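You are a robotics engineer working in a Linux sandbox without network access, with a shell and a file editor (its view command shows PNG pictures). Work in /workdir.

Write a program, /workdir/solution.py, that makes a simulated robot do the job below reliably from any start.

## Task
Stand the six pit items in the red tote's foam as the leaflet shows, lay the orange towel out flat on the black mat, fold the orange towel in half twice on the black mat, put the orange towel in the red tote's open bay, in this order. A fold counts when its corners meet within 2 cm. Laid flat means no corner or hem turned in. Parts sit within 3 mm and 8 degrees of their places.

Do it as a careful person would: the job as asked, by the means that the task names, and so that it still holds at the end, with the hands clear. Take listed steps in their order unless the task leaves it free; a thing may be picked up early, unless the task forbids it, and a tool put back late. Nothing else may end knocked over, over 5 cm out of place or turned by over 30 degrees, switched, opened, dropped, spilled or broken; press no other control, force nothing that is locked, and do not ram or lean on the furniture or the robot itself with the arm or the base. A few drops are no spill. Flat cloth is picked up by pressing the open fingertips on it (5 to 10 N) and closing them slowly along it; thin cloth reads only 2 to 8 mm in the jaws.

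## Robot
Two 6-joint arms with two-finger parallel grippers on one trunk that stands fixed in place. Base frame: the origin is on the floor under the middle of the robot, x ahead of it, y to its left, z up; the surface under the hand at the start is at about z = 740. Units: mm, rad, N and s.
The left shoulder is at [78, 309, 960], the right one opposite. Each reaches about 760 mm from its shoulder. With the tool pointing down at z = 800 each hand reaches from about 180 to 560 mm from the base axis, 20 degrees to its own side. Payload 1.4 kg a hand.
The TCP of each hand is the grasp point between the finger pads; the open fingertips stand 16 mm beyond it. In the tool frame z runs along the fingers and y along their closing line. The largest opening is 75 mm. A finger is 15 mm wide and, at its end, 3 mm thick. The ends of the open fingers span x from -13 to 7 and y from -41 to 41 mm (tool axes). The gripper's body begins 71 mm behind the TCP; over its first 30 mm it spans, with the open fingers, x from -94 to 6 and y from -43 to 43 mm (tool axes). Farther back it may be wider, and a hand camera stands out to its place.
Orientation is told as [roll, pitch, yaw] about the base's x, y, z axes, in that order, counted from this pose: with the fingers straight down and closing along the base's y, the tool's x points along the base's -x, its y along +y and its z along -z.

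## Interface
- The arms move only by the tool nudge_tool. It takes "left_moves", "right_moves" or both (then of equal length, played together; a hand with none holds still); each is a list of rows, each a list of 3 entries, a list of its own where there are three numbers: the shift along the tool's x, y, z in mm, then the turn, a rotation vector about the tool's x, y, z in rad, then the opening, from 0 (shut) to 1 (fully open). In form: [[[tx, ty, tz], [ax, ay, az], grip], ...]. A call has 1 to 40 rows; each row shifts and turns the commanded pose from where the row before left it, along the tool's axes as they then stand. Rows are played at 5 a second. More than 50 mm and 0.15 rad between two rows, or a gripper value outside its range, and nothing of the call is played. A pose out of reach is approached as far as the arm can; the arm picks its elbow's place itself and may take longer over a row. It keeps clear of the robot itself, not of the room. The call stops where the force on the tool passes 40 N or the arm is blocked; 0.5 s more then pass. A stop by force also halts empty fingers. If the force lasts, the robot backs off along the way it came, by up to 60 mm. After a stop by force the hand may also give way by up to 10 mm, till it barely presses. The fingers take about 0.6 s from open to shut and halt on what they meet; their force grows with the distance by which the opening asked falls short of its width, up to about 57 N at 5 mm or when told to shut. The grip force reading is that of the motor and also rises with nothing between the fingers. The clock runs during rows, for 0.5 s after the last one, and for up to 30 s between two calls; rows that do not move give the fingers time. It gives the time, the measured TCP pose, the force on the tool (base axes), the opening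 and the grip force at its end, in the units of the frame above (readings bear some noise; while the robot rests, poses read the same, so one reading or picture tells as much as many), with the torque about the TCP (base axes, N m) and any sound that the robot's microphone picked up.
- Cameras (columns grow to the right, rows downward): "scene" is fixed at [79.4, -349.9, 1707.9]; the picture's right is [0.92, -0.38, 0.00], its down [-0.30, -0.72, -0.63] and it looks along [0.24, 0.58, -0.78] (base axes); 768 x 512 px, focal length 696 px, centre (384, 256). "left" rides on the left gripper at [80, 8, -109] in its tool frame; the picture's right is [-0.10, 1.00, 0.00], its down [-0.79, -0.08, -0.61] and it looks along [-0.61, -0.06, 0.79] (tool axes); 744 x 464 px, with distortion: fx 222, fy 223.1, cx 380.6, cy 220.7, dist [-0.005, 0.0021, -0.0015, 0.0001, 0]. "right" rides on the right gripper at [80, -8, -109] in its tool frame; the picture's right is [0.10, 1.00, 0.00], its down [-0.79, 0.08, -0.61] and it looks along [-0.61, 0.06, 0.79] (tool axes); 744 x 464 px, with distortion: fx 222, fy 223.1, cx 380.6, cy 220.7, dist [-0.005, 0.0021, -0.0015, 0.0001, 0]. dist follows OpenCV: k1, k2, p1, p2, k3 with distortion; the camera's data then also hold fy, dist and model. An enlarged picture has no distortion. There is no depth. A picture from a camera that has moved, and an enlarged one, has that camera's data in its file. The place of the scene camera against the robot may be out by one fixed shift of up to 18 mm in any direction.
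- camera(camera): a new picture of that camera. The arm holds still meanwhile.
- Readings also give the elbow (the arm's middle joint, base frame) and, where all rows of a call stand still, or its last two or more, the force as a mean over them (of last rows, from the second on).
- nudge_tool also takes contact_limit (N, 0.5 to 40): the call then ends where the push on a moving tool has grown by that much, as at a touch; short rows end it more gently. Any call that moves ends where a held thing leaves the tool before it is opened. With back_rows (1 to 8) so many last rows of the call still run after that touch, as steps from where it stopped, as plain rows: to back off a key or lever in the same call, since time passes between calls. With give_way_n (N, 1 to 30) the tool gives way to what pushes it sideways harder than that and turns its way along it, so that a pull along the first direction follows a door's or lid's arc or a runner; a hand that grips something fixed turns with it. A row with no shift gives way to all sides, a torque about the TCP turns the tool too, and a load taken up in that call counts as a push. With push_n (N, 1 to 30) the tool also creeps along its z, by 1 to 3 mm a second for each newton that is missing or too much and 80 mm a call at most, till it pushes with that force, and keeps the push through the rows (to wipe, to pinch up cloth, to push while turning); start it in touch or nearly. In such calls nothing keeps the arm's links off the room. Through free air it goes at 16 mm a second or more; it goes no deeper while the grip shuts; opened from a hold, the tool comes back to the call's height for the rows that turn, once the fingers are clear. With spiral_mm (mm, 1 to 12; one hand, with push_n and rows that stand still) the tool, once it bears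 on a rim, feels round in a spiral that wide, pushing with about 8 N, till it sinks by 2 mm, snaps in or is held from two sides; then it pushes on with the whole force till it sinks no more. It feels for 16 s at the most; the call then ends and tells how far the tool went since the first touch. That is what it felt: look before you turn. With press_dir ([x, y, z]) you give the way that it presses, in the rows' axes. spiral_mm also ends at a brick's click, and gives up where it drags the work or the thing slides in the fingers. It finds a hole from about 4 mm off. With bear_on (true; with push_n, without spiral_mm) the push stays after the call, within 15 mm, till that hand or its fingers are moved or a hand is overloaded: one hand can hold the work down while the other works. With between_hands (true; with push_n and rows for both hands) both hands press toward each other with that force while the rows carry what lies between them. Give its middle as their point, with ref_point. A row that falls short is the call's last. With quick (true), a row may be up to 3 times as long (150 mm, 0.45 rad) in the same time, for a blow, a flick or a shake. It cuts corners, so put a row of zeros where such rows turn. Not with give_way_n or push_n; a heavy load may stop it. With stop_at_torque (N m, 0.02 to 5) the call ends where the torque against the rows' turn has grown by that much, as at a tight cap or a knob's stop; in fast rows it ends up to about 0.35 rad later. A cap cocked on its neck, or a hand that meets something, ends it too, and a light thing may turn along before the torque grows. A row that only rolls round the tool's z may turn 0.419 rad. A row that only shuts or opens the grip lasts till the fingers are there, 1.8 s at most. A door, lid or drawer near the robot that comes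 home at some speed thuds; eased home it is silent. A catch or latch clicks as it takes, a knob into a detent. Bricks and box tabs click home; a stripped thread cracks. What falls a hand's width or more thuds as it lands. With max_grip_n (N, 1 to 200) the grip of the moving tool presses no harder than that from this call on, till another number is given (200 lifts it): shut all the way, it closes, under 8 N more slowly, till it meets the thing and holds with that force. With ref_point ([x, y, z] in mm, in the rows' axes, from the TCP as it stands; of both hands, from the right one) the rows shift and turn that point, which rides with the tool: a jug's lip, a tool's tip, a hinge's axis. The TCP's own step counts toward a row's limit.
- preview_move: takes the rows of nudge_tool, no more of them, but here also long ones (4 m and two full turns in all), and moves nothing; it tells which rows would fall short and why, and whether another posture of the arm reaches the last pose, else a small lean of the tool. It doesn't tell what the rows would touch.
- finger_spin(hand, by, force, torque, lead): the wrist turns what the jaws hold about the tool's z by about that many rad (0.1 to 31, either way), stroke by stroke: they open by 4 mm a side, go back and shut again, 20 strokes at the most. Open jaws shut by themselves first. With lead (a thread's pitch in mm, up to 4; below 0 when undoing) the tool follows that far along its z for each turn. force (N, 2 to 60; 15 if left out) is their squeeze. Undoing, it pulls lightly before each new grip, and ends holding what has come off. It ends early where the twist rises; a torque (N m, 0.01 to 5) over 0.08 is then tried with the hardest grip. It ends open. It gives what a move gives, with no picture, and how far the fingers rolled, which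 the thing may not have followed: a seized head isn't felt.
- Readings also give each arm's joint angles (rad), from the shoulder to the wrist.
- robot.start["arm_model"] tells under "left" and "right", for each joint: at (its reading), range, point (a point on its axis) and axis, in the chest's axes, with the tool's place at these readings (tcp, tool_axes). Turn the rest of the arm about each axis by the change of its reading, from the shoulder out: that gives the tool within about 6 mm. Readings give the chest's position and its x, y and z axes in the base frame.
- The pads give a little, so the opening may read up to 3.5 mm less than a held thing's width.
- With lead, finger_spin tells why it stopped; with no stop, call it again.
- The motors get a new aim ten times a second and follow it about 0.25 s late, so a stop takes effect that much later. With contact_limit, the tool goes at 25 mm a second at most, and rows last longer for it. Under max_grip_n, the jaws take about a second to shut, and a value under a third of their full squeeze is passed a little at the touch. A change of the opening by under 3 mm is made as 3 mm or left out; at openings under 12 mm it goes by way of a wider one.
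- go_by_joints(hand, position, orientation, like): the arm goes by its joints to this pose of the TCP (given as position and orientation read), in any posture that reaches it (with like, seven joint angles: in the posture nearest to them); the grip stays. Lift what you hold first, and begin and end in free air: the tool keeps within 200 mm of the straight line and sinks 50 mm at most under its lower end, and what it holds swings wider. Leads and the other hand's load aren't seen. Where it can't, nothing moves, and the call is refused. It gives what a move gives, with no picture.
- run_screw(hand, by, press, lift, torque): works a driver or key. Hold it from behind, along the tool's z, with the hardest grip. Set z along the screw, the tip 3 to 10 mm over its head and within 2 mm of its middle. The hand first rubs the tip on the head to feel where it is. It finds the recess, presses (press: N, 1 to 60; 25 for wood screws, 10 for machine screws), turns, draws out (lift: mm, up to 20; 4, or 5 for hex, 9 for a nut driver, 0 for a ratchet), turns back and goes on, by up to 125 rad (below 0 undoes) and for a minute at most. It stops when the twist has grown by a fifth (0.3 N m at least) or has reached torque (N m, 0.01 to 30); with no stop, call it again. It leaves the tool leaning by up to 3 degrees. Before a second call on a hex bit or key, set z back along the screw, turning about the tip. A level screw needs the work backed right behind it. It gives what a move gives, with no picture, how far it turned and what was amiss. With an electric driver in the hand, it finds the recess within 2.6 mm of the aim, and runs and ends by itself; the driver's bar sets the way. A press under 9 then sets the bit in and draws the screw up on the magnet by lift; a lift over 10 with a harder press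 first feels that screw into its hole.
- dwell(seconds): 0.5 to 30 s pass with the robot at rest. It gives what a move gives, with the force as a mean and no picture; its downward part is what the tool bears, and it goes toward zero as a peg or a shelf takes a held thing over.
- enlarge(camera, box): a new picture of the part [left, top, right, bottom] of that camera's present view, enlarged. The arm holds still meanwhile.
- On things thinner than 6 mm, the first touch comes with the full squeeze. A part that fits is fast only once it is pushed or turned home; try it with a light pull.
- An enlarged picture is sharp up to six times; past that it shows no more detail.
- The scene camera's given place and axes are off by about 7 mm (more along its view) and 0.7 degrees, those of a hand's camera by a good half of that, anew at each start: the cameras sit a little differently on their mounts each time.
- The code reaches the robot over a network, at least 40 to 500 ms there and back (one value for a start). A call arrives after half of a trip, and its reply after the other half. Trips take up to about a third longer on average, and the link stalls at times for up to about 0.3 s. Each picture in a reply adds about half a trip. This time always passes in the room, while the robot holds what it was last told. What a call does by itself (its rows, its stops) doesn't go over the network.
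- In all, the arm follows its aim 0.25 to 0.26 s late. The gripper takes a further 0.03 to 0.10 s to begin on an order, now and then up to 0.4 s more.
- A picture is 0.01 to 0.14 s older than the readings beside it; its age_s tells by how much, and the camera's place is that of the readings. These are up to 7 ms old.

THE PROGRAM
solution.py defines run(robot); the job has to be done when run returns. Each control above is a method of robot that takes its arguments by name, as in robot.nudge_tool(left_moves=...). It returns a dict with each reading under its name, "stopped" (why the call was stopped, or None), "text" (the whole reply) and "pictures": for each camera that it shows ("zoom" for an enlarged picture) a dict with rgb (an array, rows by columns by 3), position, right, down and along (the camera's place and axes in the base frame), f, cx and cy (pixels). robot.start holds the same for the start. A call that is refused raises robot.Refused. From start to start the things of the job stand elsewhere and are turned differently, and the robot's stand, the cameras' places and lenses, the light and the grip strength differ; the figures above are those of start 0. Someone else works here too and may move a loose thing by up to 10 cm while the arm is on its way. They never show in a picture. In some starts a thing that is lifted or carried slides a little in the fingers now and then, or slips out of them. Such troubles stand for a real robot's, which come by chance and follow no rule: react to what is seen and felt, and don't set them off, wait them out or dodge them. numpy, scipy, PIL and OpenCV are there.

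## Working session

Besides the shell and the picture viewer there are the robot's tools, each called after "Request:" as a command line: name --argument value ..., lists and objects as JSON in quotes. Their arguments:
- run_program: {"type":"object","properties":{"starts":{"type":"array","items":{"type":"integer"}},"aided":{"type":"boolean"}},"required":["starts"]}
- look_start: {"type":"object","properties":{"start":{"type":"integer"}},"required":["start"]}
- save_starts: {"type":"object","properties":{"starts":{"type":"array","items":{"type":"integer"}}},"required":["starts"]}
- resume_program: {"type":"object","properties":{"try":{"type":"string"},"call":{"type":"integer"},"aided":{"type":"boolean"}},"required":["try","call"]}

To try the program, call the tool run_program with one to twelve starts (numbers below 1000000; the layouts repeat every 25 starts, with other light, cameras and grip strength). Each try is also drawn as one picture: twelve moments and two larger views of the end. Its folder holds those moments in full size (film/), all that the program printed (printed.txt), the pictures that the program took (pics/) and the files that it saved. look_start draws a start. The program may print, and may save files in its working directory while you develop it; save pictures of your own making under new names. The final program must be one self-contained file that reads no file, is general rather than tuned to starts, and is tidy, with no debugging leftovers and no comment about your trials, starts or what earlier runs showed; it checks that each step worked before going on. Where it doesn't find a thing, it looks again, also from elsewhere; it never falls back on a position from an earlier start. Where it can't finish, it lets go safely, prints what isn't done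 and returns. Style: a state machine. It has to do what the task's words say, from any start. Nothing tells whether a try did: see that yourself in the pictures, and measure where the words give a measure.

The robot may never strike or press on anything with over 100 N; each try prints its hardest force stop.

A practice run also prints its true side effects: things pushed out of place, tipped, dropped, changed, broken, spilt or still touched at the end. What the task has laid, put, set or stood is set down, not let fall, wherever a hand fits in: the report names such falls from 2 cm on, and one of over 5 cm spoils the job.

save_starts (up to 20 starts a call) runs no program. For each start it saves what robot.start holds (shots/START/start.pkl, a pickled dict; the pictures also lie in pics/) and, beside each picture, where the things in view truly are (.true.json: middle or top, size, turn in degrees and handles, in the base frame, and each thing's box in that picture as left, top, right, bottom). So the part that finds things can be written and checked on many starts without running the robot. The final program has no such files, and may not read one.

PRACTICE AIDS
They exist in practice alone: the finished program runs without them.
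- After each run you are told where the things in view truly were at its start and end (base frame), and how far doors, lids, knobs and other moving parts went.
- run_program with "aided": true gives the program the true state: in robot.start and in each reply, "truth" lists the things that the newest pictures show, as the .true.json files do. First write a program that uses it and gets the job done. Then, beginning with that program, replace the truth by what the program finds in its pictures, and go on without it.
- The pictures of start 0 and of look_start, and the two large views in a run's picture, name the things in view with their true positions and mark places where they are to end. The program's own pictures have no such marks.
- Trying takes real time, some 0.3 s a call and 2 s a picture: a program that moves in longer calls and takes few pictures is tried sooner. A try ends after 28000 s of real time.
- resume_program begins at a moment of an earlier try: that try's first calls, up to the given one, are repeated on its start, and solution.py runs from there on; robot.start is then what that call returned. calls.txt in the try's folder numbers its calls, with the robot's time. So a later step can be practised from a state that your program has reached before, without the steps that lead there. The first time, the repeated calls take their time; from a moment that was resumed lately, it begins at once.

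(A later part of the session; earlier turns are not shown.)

```bash
cd /workdir; wc -l src/*.py; cat src/45_cloth.py
```

```text
    20 src/00_head.py
   181 src/10_arm.py
   179 src/20_picture.py
   306 src/25_station.py
   483 src/30_rig.py
   231 src/35_finding.py
   445 src/40_items.py
   448 src/45_cloth.py
   282 src/50_towel.py
   204 src/55_folding.py
    63 src/90_main.py
  2842 total
# ---------------------------------------------------------------- seeing and handling cloth

LONG_SIDE, SHORT_SIDE, LAYER = 400.0, 280.0, 6.0
NEAT_SIDES = (((272, 392), (296, 416)), ((132, 390), (152, 415)), ((122, 180), (162, 210)))
NEAT_CUT, NEAT_SHARE = (18, 32, 32), (0.936, 0.4, 0.18)
DIAGONAL = np.hypot(LONG_SIDE, SHORT_SIDE)
TABLE_GRID = np.stack(np.meshgrid(np.arange(-194.0, 240), np.arange(-560.0, 330)), -1)
PINCH_OPENING, PINCH_PRESS_N = 52.0, 9.0
CAREFUL, BRISK = 12, 110      # speeds, in mm a row
TWO_LAYERS = 5.6      # the least opening that a pinch of them reads
PLEAT = 11.0      # how much cloth a pinch at the hem draws in from the inner side
CUBE = np.array(list(itertools.product((0, -1, 1), repeat=3)))
WEDGE = np.array([place for place in itertools.product(np.arange(3, 25, 1.5), repeat=2) if length(place) < 25])
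SMOOTH_OUT = ((0, 0, 8), (0, 0, 14), (4, 0, 22), (10, 0, 30), (17, 0, 39), (24, 1, 48), (27, 12, 48), (27, 30, 48))
FROM_TIPS = pose([0, 0, -FINGERTIP])
NO_POINTS = np.zeros((0, 3))


def bearing(angle):
    return np.stack([np.cos(angle), np.sin(angle)], -1)


def axes(toward):
    """The level directions along a heading and to the left of it."""
    return bearing(toward + np.array([0, np.pi / 2]))


def tilted(places, toward, tilt):
    """Frames whose x runs toward a heading, tilted so that a tool that hangs in them points that way."""
    return pose(places, turn_about(2, toward) @ turn_about(1, -np.asarray(tilt)))


def choices(*values):
    return [grid.ravel() for grid in np.meshgrid(*values)]


def off_mat(places):
    return length(np.maximum(abs(places[..., :2]) - MAT_HALF, 0))


@dataclass(eq=False)
class Corner:
    """A corner of the towel's outline. Blunt is how far the cloth stays short of where its sides would meet; the doubt
    is 0 for one of the towel's own corners that lies flat, and 1 or more for the end of a fold."""
    place: np.ndarray
    inward: float
    angle: float = np.pi / 2
    blunt: float = 0.0
    doubt: float = 1.0

    def pinch_middles(self, closings):
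        """For each closing direction, a place where one fingertip is well on the cloth and the other on its hem."""
        normals = bearing(self.inward + (np.pi - self.angle) / 2 * np.array([1, -1]))
        deeper = bearing(closings) @ normals.T
        deeper *= np.where(deeper.sum(-1, keepdims=True) < 0, -1, 1)
        depths = 11 + np.maximum(11 * deeper, -PINCH_OPENING / 2 * deeper)
        return self.place + depths @ np.linalg.inv(normals).T + max(self.blunt - 4, 0) * bearing(self.inward)


def carve(pictures, points):
    """Which points are orange in all the pictures that show them, and how many pictures show each."""
    orange, views = np.ones(points.shape[:-1], bool), np.zeros(points.shape[:-1], int)
    for picture in pictures:
        pixels = picture.project(points)
        is_orange = picture.sample(picture.orange, pixels) > 0.5
        shown = picture.within(pixels) & (is_orange | (picture.sample(picture.covered, pixels) == 0))
        orange &= is_orange | ~shown
        views += shown
    return orange & (views > 0), views


class Spread:
    """What the towel covers of the table, if it is so many layers thick."""

    def __init__(self, pictures, layers=1, least_area=2000):
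        self.pictures, self.layers = pictures, layers
        orange, views = carve(pictures, at_height(TABLE_GRID, np.array([1, LAYER * layers - 1])[:, None, None]))
        orange, views = orange.all(0), views.min(0)
        cloth = cv2.morphologyEx(np.uint8(orange), cv2.MORPH_CLOSE, np.ones((5, 5)))
        contours = cv2.findContours(cloth, cv2.RETR_EXTERNAL, cv2.CHAIN_APPROX_NONE)[0]
        contour = max(contours, key=cv2.contourArea, default=np.zeros((1, 1, 2), np.int32))
        self.area = cv2.contourArea(contour)
        self.share = self.area / (LONG_SIDE * SHORT_SIDE)
        if self.area < least_area:
            raise StepFailed("the towel is not in sight")
        cells = gaussian_filter1d(np.float64(contour[:, 0]), 1.5, axis=0, mode="wrap")
        way = np.cumsum(length(cells - np.roll(cells, 1, 0)))
        cells = np.column_stack([np.interp(np.arange(way[0], way[-1]), way, axis) for axis in cells.T])
        unseen = np.pad(np.uint8(views == 0)[1:-1, 1:-1], 1, constant_values=1)
        self.open_ended = cv2.dilate(unseen, np.ones((7, 7)))[tuple(np.int32(cells.round()).T[::-1])] > 0
        self.rim = cells + TABLE_GRID[0, 0]
        self.corners = self.find_corners()

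    def shows(self, place):
        return carve(self.pictures, at_height(place + 10 * ring(8), 0.0))[1].all()

    def find_corners(self):
        def along(mm):
            return np.roll(self.rim, -mm, 0)

        sides = np.stack([heading(along(26) - along(8)), heading(along(-26) - along(-8))], 1)
        angles = (sides[:, 0] - sides[:, 1]) % (2 * np.pi)
        sharpness = -((heading(along(16) - self.rim) - heading(along(-16) - self.rim)) % (2 * np.pi))
        unsure = maximum_filter1d(np.uint8(self.open_ended), 41, mode="wrap")
        peaks = (sharpness == maximum_filter1d(sharpness, 33, mode="wrap")) & (angles < 2.3) & (unsure == 0)
        corners = []
        for i in np.nonzero(peaks)[0]:
            angle, inward = max(angles[i], 0.8), sides[i, 1] + angles[i] / 2
            normals = bearing(inward + (np.pi - angle) / 2 * np.array([-1, 1]))
            place = np.linalg.solve(normals, np.sum(normals * [along(10)[i], along(-10)[i]], 1))
            doubt = self.crookedness(i) / 0.6 + self.shading(place + WEDGE @ axes(inward - np.pi / 4)) / 0.02 - 1.5
            corners.append(Corner(place, inward, angle, length(self.rim - place).min(), max(doubt, 0)))
        return corners

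    def crookedness(self, index):
        """How far the outline round one of its points strays from a right angle."""
        before, after = (np.take(self.rim, index + way * np.arange(25), 0, mode="wrap") for way in (-1, 1))
        both = np.vstack([before - before.mean(0), (after - after.mean(0)) @ axes(np.pi / 2)])
        return np.linalg.svd(both)[1][1] / np.sqrt(len(both))

    def best_view(self, points):
        return max(self.pictures, key=lambda picture: picture.shows(picture.project(points)).mean())

    def shading(self, places):
        """How uneven the cloth's colour is at these places, beyond a steady slope of the light."""
        picture = self.best_view(at_height(places, 5.0))
        shades = np.log(np.mean([picture.sample(picture.rgb, picture.project(at_height(places + 1.5 * step[:2], 5.0)))
                                 for step in CUBE[::3]], 0) + 8)
        plane = at_height(places, 1.0)
        return np.std(shades - plane @ np.linalg.lstsq(plane, shades, rcond=None)[0])

    def hem_share(self, a, b):
        """For how much of the way between two corners one edge of the cloth runs along uncovered."""
        aside = np.arange(-28, 29)[:, None] * axes(heading(b.place - a.place))[1]
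        strip = at_height(np.linspace(a.place, b.place, 100)[8:-8, None] + aside, 9.0)
        picture = self.best_view(strip)
        pixels = picture.project(strip)
        slopes = length(gaussian_filter1d(np.log(picture.sample(picture.rgb, pixels) + 8), 0.9, axis=1, order=1))
        edges = np.where(picture.within(pixels) & (picture.sample(picture.covered, pixels) == 0),
                         np.interp(slopes / (np.median(slopes) + 1e-6), (2, 5), (0, 1)), 0.9)
        merit = off_corner = -NEVER * (length(aside) > 14)
        for row in edges:
            merit = maximum_filter1d(merit, 3) + row
        return (merit + off_corner).max() / len(edges)

    def box(self, toward):
        """Middle, heading and sides of the tightest rectangle, told along the side that is nearest to a heading."""
        middle, sides, angle = cv2.minAreaRect(np.float32(self.rim))
        quarters = round((toward - np.radians(angle)) / (np.pi / 2))
        return np.array(middle), np.radians(angle) + quarters * np.pi / 2, np.roll(sides, quarters)

    def box_corners(self, toward):
        """The corners of that rectangle: near right, near left, far right, far left."""
        middle, toward, sides = self.box(toward)
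        ends = np.array(list(itertools.product((-1, 1), repeat=2)))
        return [Corner(place, toward + heading(-end), blunt=length(self.rim - place).min())
                for end, place in zip(ends, middle + sides / 2 * ends @ axes(toward))]

    def is_neat(self, folds, slack=0):
        """Whether this is the full rectangle of a towel that is flat, or truly folded so many times."""
        sides = np.sort(self.box(0.0)[2])
        least, most = NEAT_SIDES[folds]
        return ((least <= sides + slack).all() and (sides <= most).all() and self.share > NEAT_SHARE[folds] - slack / 300
                and max(corner.blunt for corner in self.box_corners(0.0)) < NEAT_CUT[folds] + slack)

    def handles(self):
        """The corners to choose from. An outline that nearly fills its rectangle has one at each corner of that."""
        framed = [self.corner_like(corner, 25) for corner in self.box_corners(0.0)]
        if self.is_neat(0, slack=8):
            return [replace(corner, doubt=min(corner.doubt, 0.5)) for corner in framed]
        full = self.area > 0.88 * self.box(0.0)[2].prod()
        return self.corners + [corner for corner in framed if full and corner.blunt < 30 and corner not in self.corners]

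    def confirmed_by(self, picture):
        """The outline as one more picture trims it, if that shows the towel still in its place."""
        trimmed = Spread(self.pictures + [picture], self.layers)
        if np.sum(length(self.rim[:, None] - trimmed.rim[::5]).min(1) > 8 + 4 * self.layers) > 80:
            raise StepFailed("the towel has been moved")
        return trimmed

    def corner_like(self, corner, within):
        """This outline's corner that best answers to an expected one; that one itself if none is made out."""
        near = [each for each in self.corners
                if length(each.place - corner.place) < within and np.cos(each.inward - corner.inward) > 0.7]
        return min(near, key=lambda each: length(each.place - corner.place) + within / 3 * min(each.doubt, 1), default=corner)


class ClothHands:
    """The rig's hands at work on the towel. Poses are those of the fingertips. A hand that holds cloth is kept
    turned as it took hold, but for a bend that reach and room ask for."""

    def __init__(self, rig):
        self.rig = rig
        self.wanted, self.bend, self.planned = {}, {}, {}
        self.flaps = dict.fromkeys(HANDS, np.zeros(3))

    def tips(self, hand):
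        return (self.rig.tool(hand) @ inverse(FROM_TIPS))[:3, 3]

    def span(self):
        return length(self.tips("left") - self.tips("right"))

    def flap(self, hand):
        """Where the held corner comes to lie, from the fingertips."""
        return self.wanted[hand][:2, :3] @ self.flaps[hand]

    def leftward(self):
        return unit(self.rig.root("left") - self.rig.root("right"))

    def over_tote(self, corner):
        return replace(self.rig.obstacles()["rim"], hollow=False).across(at_height(corner.place, 0.0)) < 5

    def strain(self, hand, points):
        """How near these places of the fingertips are to the end of the arm's reach, or to a shoulder."""
        distance, other = (length((points - self.rig.root(each))[..., :2]) for each in (hand, OTHER[hand]))
        beyond = np.maximum(distance - np.interp(points[..., 2], (0, 25, 100, 300, 500), (580, 655, 700, 730, 690)), 0)
        return np.minimum((beyond / 30) ** 3, beyond / 4) + (np.maximum(235 - np.minimum(distance, other), 0) / 30) ** 2

    def posture(self, hand, points):
        """Rough joint angles for these places of the fingertips, with the hand leaning out as far as it has to."""
        way = points - self.rig.root(hand)
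        tool, arm = WRIST_LINK + WRIST_TO_TCP[2] + FINGERTIP, UPPER_ARM + FOREARM[2]
        play = np.arccos(np.clip((length(way) ** 2 + tool ** 2 - arm ** 2) / (2 * tool * length(way)), -1, 1))
        lean = np.maximum(np.arccos(-unit(way)[..., 2]) - play, 0.3)
        return self.rig.solve(hand, pose(points, tool_turn(heading(way), lean)) @ FROM_TIPS)[0]

    def jostle(self, places):
        """How much the arms are in each other's way with the fingertips at these places; one without a place rests."""
        rig = self.rig
        left, right = (self.posture(hand, places[hand]) if hand in places else rig.solve(hand, rig.rest_pose(hand))[0]
                       for hand in HANDS)
        return (np.maximum(50 - rig.arms_apart("left", left, right), 0) / 25) ** 2

    def awkwardness(self, hand, poses, opening):
        """How near poses bring the arm to the ends of its joints, to obstacles and to the other arm."""
        rig = self.rig
        q, margin = rig.solve(hand, poses @ FROM_TIPS)
        points, radii = rig.body(hand, q, opening + 5)
        room = np.minimum(rig.distance(points, ("towel", "table")) - 6, points[..., 2] + 100 * (radii < 1) - 4)
        crowding = rig.crowding(hand, q) if opening else 0.12 * np.maximum(38 - rig.arms_apart(hand, q, self.planned[OTHER[hand]]), 0)
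        return (60 * np.maximum(0.08 - margin, 0) + 3 * np.maximum(0.25 - margin, 0)
                + 0.3 * np.maximum(radii - room, 0).max(-1) + crowding)

    def ease(self, hand, poses, bends=np.zeros(3), steps=(0.48, 0.32, 0.16, 0.08), opening=0):
        """Bends poses as little as reach and room ask; tells them, their bends and their costs."""
        for step in steps:
            trials = bends[..., None, :] + step * CUBE + np.zeros((len(poses), 1, 1))
            turns = from_rotvec(trials.reshape(-1, 3)).reshape(len(poses), -1, 3, 3)
            bent = pose(poses[:, None, :3, 3], turns @ poses[:, None, :3, :3])
            costs = 1.5 * length(trials) ** 2 + self.awkwardness(hand, bent, opening)
            best = np.arange(len(poses)), costs.argmin(1)
            bends = trials[best]
        return bent[best], bends, costs[best]

    def view(self, place, distance):
        """An enlarged picture of the towel, from the free hand that is best placed to look at this place."""
        rig = self.rig
        hand = min(HANDS, key=lambda hand: abs(np.log(length(rig.root(hand)[:2] - place) / 400)) + NEVER * rig.holds(hand))
        if not rig.holds(OTHER[hand]):
            rig.rest(OTHER[hand])
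        rig.go(hand, rig.viewpoint(hand, at_height(place, 0.0), distance, gaze=0.2), opening=0)
        if rig.width(hand) > 2 * NO_LAYER:
            rig.load[hand] = NO_POINTS
            raise StepFailed("the towel clings to the fingers")
        return rig.look(hand, at_height(Spread([rig.look(hand)]).rim, 0.0))

    def survey(self, place, layers=1):
        """The whole outline of the towel; looks again where a part of it is hidden."""
        pictures = []
        for distance in (440, 360, 300):
            pictures.append(self.view(place, distance / layers ** 0.35))
            spread = Spread(pictures, layers)
            unknown = spread.open_ended
            for hand in filter(self.rig.holds, HANDS):
                unknown = unknown & (length(spread.rim - self.tips(hand)[:2]) > 110)
            if unknown.sum() < 12:
                break
            place = spread.rim[gaussian_filter1d(np.float32(unknown), 25, mode="wrap").argmax()]
        self.rig.blocks["towel"] = Heap(cv2.convexHull(np.float32(spread.rim))[:, 0], 40.0)
        return spread

    def pinch_pose(self, hand, corner, closing=None):
        """The best pose for pinching a corner, closing along the given heading if it can, and its cost. Fingers that
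        point toward the towel's body have to turn less against the cloth when they reach out with it."""
        rig = self.rig
        azimuth, lean = choices(np.radians(np.arange(0, 360, 10)) + (closing or 0), np.radians(np.arange(-18, 50, 6)))
        poses = pose(at_height(corner.pinch_middles(azimuth + np.pi / 2), 0.0), tool_turn(azimuth, lean))
        costs = rig.pose_costs(hand, shifted(poses @ FROM_TIPS, 8 * UP), PINCH_OPENING, spare=("towel",))
        if closing is not None:
            costs += 2 * abs(np.cos(azimuth - closing)) + 1.2 * (1 - (lean + 0.15) * np.cos(azimuth - corner.inward))
        costs += rig.crowding(hand, rig.solve(hand, shifted(poses @ FROM_TIPS, 60 * UP))[0])
        return poses[costs.argmin()], costs.min()

    def choose_grip(self, hand, frames, opening):
        """The pose within these frames, closing along their x, that is the easiest to take in the first of them
        and to keep in the others; and its cost."""
        side, lean, yaw = map(np.radians, choices([-90, 90], np.arange(-72, 73, 6), [-24, -12, 0, 12, 24]))
        poses = pose(frames[0, :3, 3], turn_about(2, yaw) @ frames[0, :3, :3] @ tool_turn(side, lean))
        costs = self.awkwardness(hand, poses, opening) + 8 * yaw ** 2 + 0.4 * lean ** 2
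        few = costs.argsort()[:20]
        grips = inverse(frames[0]) @ poses[few]
        costs = costs[few] + sum(self.ease(hand, frame @ grips)[2] for frame in frames[1:])
        return grips[costs.argmin()], costs.min()

    def hover(self, hand, goal, opening=PINCH_OPENING):
        """Goes above a pose, more upright and nodding, so that the camera sees the mat past the fingers; but no
        farther than lets it see that place past the shoulder plate."""
        nods = turn_about(0, 0.65 * goal[2, 1]) @ turn_about(1, np.arange(0, 0.7, 0.1) - max(0.35 + np.arcsin(goal[2, 0]), 0))
        above = shifted(goal, at_height(-70 * abs(goal[2, 1]) * goal[:2, 2], 95.0)) @ pose(np.zeros(3), nods)
        tools = self.ease(hand, above, opening=opening)[0] @ FROM_TIPS
        sights, plate = np.linspace((tools @ camera_mount(hand))[:, :3, 3], goal[:3, 3], 40), self.rig.obstacles()["trunk"]
        room = corner_distance(plate.across(sights), sights[..., 2] - plate.top).min(0)
        self.rig.go(hand, tools[np.minimum(room, 5).argmax()], opening=opening)

    def pinch(self, hand, corner, closing=None, below=0):
        """Looks closely at a corner, which has so many layers below it, and pinches it; follows it if it has moved,
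        and tries again if it escapes."""
        for _ in range(4):
            goal, cost = self.pinch_pose(hand, corner, closing)
            if cost >= NEVER:
                break
            self.hover(hand, goal)
            spread = Spread([self.rig.look(hand)], below + 1, least_area=200)
            if spread.shows(corner.place) and length(spread.rim - corner.place).min() > corner.blunt + 10:
                corner, last = spread.corner_like(corner, 120), corner
                if corner is last:
                    break
                continue
            corner = spread.corner_like(corner, 20)
            goal[:3, 3] = at_height(corner.pinch_middles(heading(goal[:3, 1])), below * LAYER)
            if self.pinch_at(hand, goal):
                flap = (corner.place - goal[:2, 3]) @ goal[:2, :3]
                self.flaps[hand] = flap + [0, np.copysign(PLEAT, flap[1]), 0]
                if self.over_tote(corner):
                    self.sweep({hand: [at_height(goal[:2, 3], 90.0)]}, CAREFUL)
                return
        raise StepFailed(f"the {hand} hand does not get the towel's corner")

    def pinch_edge(self, corners):
        """Gets a corner into each hand, the farther one first; that hand makes room for the other."""
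        rig, along = self.rig, heading(corners["left"].place - corners["right"].place)
        second, first = sorted(HANDS, key=lambda hand: length(corners[hand].place - rig.root(hand)[:2]) + NEVER * rig.holds(hand))
        if not rig.holds(first):
            self.pinch(first, corners[first], along)
        apart = self.tips(first)[:2] - corners[second].place
        if length(apart) < 170:
            aside = unit(unit(apart) + 0.5 * SIDE[first] * self.leftward()[:2])
            self.sweep({first: [at_height(np.clip(corners[second].place + 190 * aside, -MAT_HALF, MAT_HALF), 70.0)]})
        self.pinch(second, corners[second], along)

    def poise(self, hand, goal, opening):
        """Brings the open fingers exactly over a pose."""
        self.rig.move(hand, shifted(goal @ FROM_TIPS, 40 * UP), opening=opening)
        self.rig.look(hand)
        self.rig.settle(hand, shifted(goal @ FROM_TIPS, 22 * UP), within=1.5, tries=3)

    def pinch_at(self, hand, goal):
        """Presses the open fingertips on the cloth, closes them and lifts a little; tells whether they hold a pleat.
        Cloth that slides under a fingertip may end the call as a thing that has left the tool; then it goes on."""
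        rig = self.rig
        self.poise(hand, goal, PINCH_OPENING)
        touching = shifted(rig.aim[hand], (goal[2, 3] + LAYER / 2 - self.tips(hand)[2]) * UP)
        forces = PINCH_PRESS_N * np.interp(np.arange(21), (-1, 3, 16, 20), (0, 1, 1.15, 0))
        way = [touching, *pressing_aims(hand, touching, forces), *between(touching, shifted(touching, 35 * UP), 12)]
        openings, row = np.interp(np.arange(len(way)), (5, 16), (PINCH_OPENING, 0)), 0
        for _ in range(3):
            lead = between(rig.aim[hand], way[row], 7)[:-1]
            stopped = rig.play({hand: lead + way[row:]}, {hand: np.pad(openings[row:], (len(lead), 0), "edge")}, max_grip_n=200)
            if not stopped or "left the tool" not in stopped:
                break
            row = np.argmax(openings <= max(rig.width(hand), 0))
        if stopped or rig.width(hand) < NO_LAYER:
            rig.grip(hand, PINCH_OPENING)
            rig.let_go(hand)
            return False
        self.take_hold(hand, goal)
        return True

    def take_hold(self, hand, goal):
        """Notes that the hand has shut on the towel at a pose, and checks it."""
        self.rig.load[hand] = NO_POINTS
        self.rig.hang_free(hand)
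        self.wanted[hand] = shifted(goal, self.tips(hand)[2] * UP - goal[2, 3] * UP)
        self.bend[hand] = np.zeros(3)
        self.check_holds()

    def check_holds(self):
        for hand in HANDS:
            if self.rig.load[hand] is not None and not self.rig.holds(hand):
                raise StepFailed(f"the {hand} hand does not hold the towel")

    def steer(self, ways, speed=15):
        """Takes the holding fingertips through equally many poses for each hand; tells their last poses. Careful moves
        make up for the sag that the arms have at their start."""
        rig, aims, last = self.rig, {hand: [] for hand in ways}, {}
        sags = {hand: np.clip((rig.aim[hand] - rig.read(hand))[2, 3], -20, 30) * (speed <= CAREFUL) * UP for hand in ways}
        self.planned = {hand: rig.joints(hand) for hand in HANDS}
        for goals in zip(*ways.values()):
            count = max(len(between(self.wanted[hand], goal, 45, 0.25)) for hand, goal in zip(ways, goals))
            for hand, goal in zip(ways, goals):
                for share in np.arange(1, count + 1) / count:
                    wanted = twisted(self.wanted[hand], share * twist_between(self.wanted[hand], goal))
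                    (last[hand],), self.bend[hand], _ = self.ease(hand, wanted[None], self.bend[hand], (0.2, 0.08, 0.04))
                    q = solve_joints(hand, rig.calibration.reading_for(hand, shifted(last[hand], sags[hand]) @ FROM_TIPS))[0]
                    self.planned[hand] = np.clip(q, JOINT_LOW + 0.02, JOINT_HIGH - 0.02)
                    aims[hand].append(link_frames(hand, self.planned[hand])[6])
                self.wanted[hand] = goal
        rig.pass_through(aims, speed, slack=80 if speed < 30 else NEVER)
        self.check_holds()
        return last

    def sweep(self, ways, speed=35):
        """Takes the holding fingertips through places. Two hands turn with the line between them, one with its arm."""
        places = {hand: np.vstack([self.wanted[hand][:3, 3], way]) for hand, way in ways.items()}
        yaws = {hand: heading(way - places.get(OTHER[hand], self.rig.root(hand))) for hand, way in places.items()}
        return self.steer({hand: pose(way, turn_about(2, yaws[hand][1:] - yaws[hand][0]) @ self.wanted[hand][:3, :3])
                           for hand, way in ways.items()}, speed)

    def stretch(self):
        """Holds the towel up between both hands and draws it taut; tells the fingertips' distance."""
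        wanted = self.span() - 70
        while wanted < DIAGONAL and self.span() > wanted - 28:
            wanted += 40 if self.span() > wanted - 18 else 22
            self.sweep({hand: [[-40, 0, 410] + SIDE[hand] * wanted / 2 * self.leftward()] for hand in HANDS})
        return self.span()

    def lay(self, ways, speed=48):
        """Lets the towel hang still at the first places. Its lowest part lands briskly, or it would roll under."""
        self.sweep({hand: [at_height((self.tips(hand) + way[0]) / 2, 0.9 * max(self.tips(hand)[2], way[0, 2])), way[0]]
                    for hand, way in ways.items()})
        self.rig.call("dwell", seconds=1.0)
        self.sweep({hand: way[1:2] for hand, way in ways.items()}, speed)
        self.sweep({hand: way[2:] for hand, way in ways.items()}, speed=22)

    def slip_off(self, towards, steps):
        """Lets go in steps, each a distance toward the hand's heading, a rise and an opening; then rises clear."""
        rig = self.rig
        ahead, rise, openings = np.transpose(steps)
        shifts = {hand: at_height(ahead[:, None] * bearing(toward), rise) for hand, toward in towards.items()}
        rig.play({hand: shifted(rig.aim[hand], shifts[hand] @ rig.calibration.base[:3, :3]) for hand in towards},
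                 dict.fromkeys(towards, openings))
        for hand in towards:
            rig.load[hand], self.wanted[hand] = None, shifted(self.wanted[hand], shifts[hand][-1])
        self.sweep({hand: [self.wanted[hand][:3, 3] + (100 - rise[-1]) * UP] for hand in towards})

    def release(self, *hands):
        """Opens the fingers slowly, so that the inner one stays and the outer one strokes the corner out."""
        self.slip_off({hand: heading(self.wanted[hand][:3, 1] * self.flaps[hand][1]) for hand in hands}, SMOOTH_OUT)
```

```bash
cd /workdir; cat src/55_folding.py
```

```text
# ---------------------------------------------------------------- folding the towel and stowing it

LAY_UNDER = ((-50, 280), (80, 135), (150, 80), (135, 90))
BRING_DOWN = ((13, 45), (3, 26))
PRE_SHEAR, TUG = 5.0, 9.0      # the upper layer goes leftward, as the second fold pushes it out at the right end
FOLDED_HEM = (186.0, 200.5)      # from the second fold to the farthest corner, while the four corners meet
HEM_PINCH, HEM_LANDING = np.array([(19.0, -45.0), (-37.0, -47.0)])      # from a corner, along and across the towel
ARC = ((15, 50, 0), (60, 110, 0), (130, 145, -0.2), (200, 125, -0.4))
LAND = ((55, 70), (25, 48), (0, 35))
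DRAGGED = 14.0      # how far the lower half follows the end that is lifted
PINCH_TILT, LANDING_TILT = 0.175, -0.44
ROLL_OUT = ((1, 0, 12), (3, 0, 24), (6, 0, 36), (12, 0, 45), (22, 2, 45), (32, 10, 45), (35, 30, 45), (30, 65, 45))
BACK_OUT = ((3, 3, 18), (6, 6, 26), (9, 9, 34), (12, 12, 42), (0, 14, 42), (-12, 22, 42), (-20, 50, 42), (-20, 80, 42))
RIDGE_OPENING, RIDGE_TILT, SCOOP_TILT = 55.0, 0.78, 1.05


class Folder:
    """States that fold the flat towel twice and put it in the bay. For the first fold it is lifted by its near hem,
    the far hem is laid down under it, and the held corners are brought back onto that. For the second, one end is
    pinched against a finger that stands on the mat, and carried over."""

    def __init__(self, rig):
        self.rig, self.cloth = rig, ClothHands(rig)
        self.spreader = Spreader(rig, self.cloth, self.take_hem)
        self.begin = self.spreader.begin
        self.spread = self.place = self.toward = self.inset = self.hand = self.grip = self.mates = self.mate = None
        self.folds, self.stack = 0, None
        self.done = False

    def undone(self):
        steps = ["lay the towel flat", "fold the towel", "fold the towel again", "put the towel in the bay"]
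        return steps[self.spreader.done + self.folds + self.done:]

    @property
    def layers(self):
        return 2 ** self.folds

    def take_hem(self):
        spread, self.folds = self.spreader.spread, 0
        right, left = (spread.corner_like(corner, 20) for corner in spread.box_corners(0.0)[:2])
        self.cloth.pinch_edge({"left": left, "right": right})
        return self.lay_under

    def lay_under(self):
        """Lays the lower half down away from the robot, as well in line with the bay as the hands reach."""
        span = LONG_SIDE - sum(abs(self.cloth.flap(hand)[1]) for hand in HANDS) - 4
        lines = Edge.grid(np.arange(-165.0, -34, 5), np.arange(-25.0, 26, 5), [0])
        ends = np.array([lines.mark(hand, LONG_SIDE + 20) for hand in HANDS])
        cramped = np.maximum(170 - self.rig.obstacles()["trunk"].across(ends).min(0), 0)
        costs = (self.spreader.burden(lines.marks(span, *LAY_UNDER, (0, 0))) + abs(lines.middle - [-80, 0]).sum(1) / 150
                 + np.sum((off_mat(ends) / 12) ** 2, 0) + (cramped / 50) ** 2)
        self.cloth.lay(lines[costs.argmin()].marks(span, *LAY_UNDER), BRISK)
        self.inset = (LONG_SIDE - 4 - self.cloth.span()) / 2
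        return self.find_mates

    def over_mate(self, hand, mate, short, z):
        """Where the fingertips are when their corner is so far short of a lower one, with the hem just not taut."""
        return at_height(mate.place + [short - self.cloth.flap(hand)[0], PRE_SHEAR - SIDE[hand] * self.inset], z)

    def find_mates(self):
        """Brings the held corners back step by step, till each hand's camera has had the lower corner in view."""
        rig, cloth = self.rig, self.cloth
        self.mates, ways = {}, {}
        for step in range(8):
            for hand in HANDS:
                place = cloth.wanted[hand][:2, 3] + [cloth.flap(hand)[0] - 75, SIDE[hand] * self.inset - PRE_SHEAR]
                place[0] = max([place[0]] + [mate.place[0] - 12 * step for mate in self.mates.values()])
                guess = self.mates.get(hand) or Corner(place, -SIDE[hand] * np.pi / 4)
                mate = Spread([rig.look(hand)]).corner_like(guess, 30 if hand in self.mates else 70)
                ways[hand] = [np.maximum(self.over_mate(hand, mate, 40, 62.0), [*FOR_PINCHING[0], 0])]
                if mate is not guess:
                    self.mates[hand] = mate
            cloth.sweep(ways, CAREFUL)
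            if len(self.mates) == 2:
                return self.bring_down
        raise StepFailed("the lower corners are not in sight")

    def bring_down(self):
        """Brings the held corners down on the lower ones, which are looked at anew on the way. The left hand lets go
        last, when it has drawn the slack out of the hem."""
        rig, cloth = self.rig, self.cloth
        for short, z in BRING_DOWN:
            self.mates = {hand: Spread([rig.look(hand)]).corner_like(mate, 30) for hand, mate in self.mates.items()}
            last = cloth.sweep({hand: [self.over_mate(hand, mate, short, z)] for hand, mate in self.mates.items()}, CAREFUL)
        rig.settle("right", last["right"] @ FROM_TIPS, within=3, tries=1)
        cloth.release("right")
        last = cloth.sweep({"left": [cloth.wanted["left"][:3, 3] + [0, TUG, 0]]}, CAREFUL)
        rig.settle("left", last["left"] @ FROM_TIPS, within=2, tries=2)
        cloth.release("left")
        self.place, self.folds = sum(mate.place for mate in self.mates.values()) / 2 + [SHORT_SIDE / 4, 0], 1
        return self.check_folds

    def hem_corners(self):
        return [self.spread.corner_like(corner, 25) for corner in self.spread.box_corners(self.toward)[1::2]]

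    def check_folds(self):
        """A fold whose corners do not meet has another outline than it should; a slanted view enlarges it a little."""
        self.spread = self.cloth.survey(self.place, self.layers)
        self.place, self.toward, _ = self.spread.box(np.pi / 2)
        right, left = self.hem_corners()
        slant = min(length(picture.frame[:2, 3] - self.place) / picture.frame[2, 3] for picture in self.spread.pictures)
        hem = length(left.place - right.place) - 6 * min(slant, 1) ** 2
        if self.spread.is_neat(self.folds) and (self.folds == 1 or FOLDED_HEM[0] < hem < FOLDED_HEM[1]):
            return self.take_ridge if self.folds == 2 else self.take_end
        self.stack, self.folds = (left, self.layers), 0
        raise StepFailed("the corners of the fold do not meet")

    def choose_hand(self, frames, opening):
        """Takes the hand for which the way through the frames is easier over the first, and looks at the towel again."""
        grips = {hand: self.cloth.choose_grip(hand, np.array(frames), opening) for hand in HANDS}
        self.hand = min(HANDS, key=lambda hand: grips[hand][1])
        self.grip = grips[self.hand][0]
        self.rig.rest(OTHER[self.hand])
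        self.cloth.hover(self.hand, frames[0] @ self.grip, opening)
        self.spread = self.spread.confirmed_by(self.rig.look(self.hand))
        return self.hand

    def end_frame(self, through, ahead, z, tilt):
        """A frame by the towel's end that is nearer to the tote, on the line along the towel through a place."""
        along, beside = axes(self.toward) @ (self.spread.rim - through).T
        end = np.percentile(along[abs(beside) < 18], 15)
        return tilted(at_height(through + (end + ahead) * bearing(self.toward), z), self.toward, tilt)

    def take_end(self):
        cloth = self.cloth
        corner, mate = self.hem_corners()
        self.mate = replace(mate, place=mate.place - DRAGGED * bearing(self.toward))
        through, landing = [corner.place, self.mate.place] + [HEM_PINCH, HEM_LANDING] @ axes(self.toward)
        hand = self.choose_hand([self.end_frame(through, HEM_PINCH[0], 0, PINCH_TILT),
                                 tilted(at_height(landing, 35), self.toward, LANDING_TILT)], PINCH_OPENING)
        if not cloth.pinch_at(hand, self.end_frame(through, HEM_PINCH[0], 0, PINCH_TILT) @ self.grip):
            raise StepFailed("the fingers did not get the towel's end")
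        if self.rig.width(hand) < TWO_LAYERS:
            cloth.sweep({hand: [at_height(cloth.wanted[hand][:2, 3], 18)]}, CAREFUL)
            cloth.slip_off({hand: self.toward + np.pi}, SMOOTH_OUT)
            raise StepFailed("the fingers got only the upper layer")
        return self.carry_over

    def carry_over(self):
        """Brings the held end down on the other one, which is looked at anew on the way, and lets it roll out."""
        rig, cloth, hand = self.rig, self.cloth, self.hand
        ahead, z, tilt = np.transpose(ARC)
        places = at_height(cloth.tips(hand)[:2] + ahead[:, None] * bearing(self.toward), z)
        cloth.steer({hand: tilted(places, self.toward, tilt) @ self.grip})
        for short, z in LAND:
            self.mate = Spread([rig.look(hand)], self.layers).corner_like(self.mate, 25)
            place = at_height(self.mate.place + (HEM_LANDING - [short, 0]) @ axes(self.toward), z)
            last = cloth.steer({hand: [tilted(place, self.toward, LANDING_TILT) @ self.grip]}, CAREFUL)
        rig.settle(hand, last[hand] @ FROM_TIPS, within=2, tries=2)
        cloth.slip_off({hand: self.toward}, ROLL_OUT)
        self.place, self.folds = self.mate.place - [95, 65] @ axes(self.toward), 2
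        return self.check_folds

    def way_to_bay(self):
        """Frames that draw the package by its ridge over the rim and to the far end of the bay."""
        bay = self.rig.calibration.tote @ flat_pose(*BAY_MIDDLE, np.pi / 2)
        return bay @ tilted([(240, 0, 40), (180, 0, 62), (60, 0, 62), (-30, 0, 50), (-90, 0, 30), (-90, 0, 16)], 0.0, RIDGE_TILT)

    def ridge_frame(self):
        """Where the open fingertips are when the lower one lies under the bulge of the second fold."""
        return self.end_frame(self.place, *RIDGE_OPENING / 2 * bearing(SCOOP_TILT), SCOOP_TILT)

    def take_ridge(self):
        """Slides one finger along the mat up to the ridge and closes the other down on it."""
        rig, cloth = self.rig, self.cloth
        hand = self.choose_hand([self.ridge_frame(), *self.way_to_bay()[1::2]], RIDGE_OPENING)
        goal, back = self.ridge_frame() @ self.grip, at_height(-22 * bearing(self.toward), 0.0)
        cloth.poise(hand, shifted(goal, back), RIDGE_OPENING)
        rig.lower(hand, shifted(goal @ FROM_TIPS, back - 3 * UP))
        rig.shift(hand, -1.6 * back - 8 * UP, speed=5)
        openings = np.linspace(RIDGE_OPENING, 0, 10)[[*range(1, 10), -1, -1]]
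        to_lower_finger = -np.sign(goal[2, 1]) * goal[:3, 1] @ rig.calibration.base[:3, :3]
        rig.play({hand: shifted(rig.aim[hand], (RIDGE_OPENING - openings)[:, None] / 2 * to_lower_finger)}, {hand: openings})
        rig.shift(hand, back + 48 * UP, speed=12)
        cloth.take_hold(hand, goal)
        return self.draw_into_bay

    def draw_into_bay(self):
        self.cloth.steer({self.hand: self.way_to_bay()[:2] @ self.grip})
        self.rig.look(self.hand)
        frames = self.way_to_bay()
        self.cloth.steer({self.hand: frames[2:] @ self.grip})
        toward = heading(frames[-1, :3, 0])
        self.cloth.slip_off({self.hand: toward}, BACK_OUT)
        self.place = frames[-1, :2, 3] + 75 * bearing(toward)
        return self.check_bay

    def check_bay(self):
        rig = self.rig
        rig.blocks.pop("towel", None)
        self.spread = self.cloth.survey(self.place, self.layers)
        rim = carry(inverse(rig.calibration.tote), at_height(self.spread.rim, 0.0))[:, :2]
        if (abs(rim - BAY_MIDDLE) > BAY_HALF + 5).any():
            raise StepFailed("the towel is not all in the bay")
        self.done = True
        return None

    def start_over(self):
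        stack, self.stack = self.stack, None
        return self.spreader.unfold(*stack)

    def recover(self):
        state = self.spreader.recover()
        return self.check_folds if self.folds else self.start_over if self.stack else state
```

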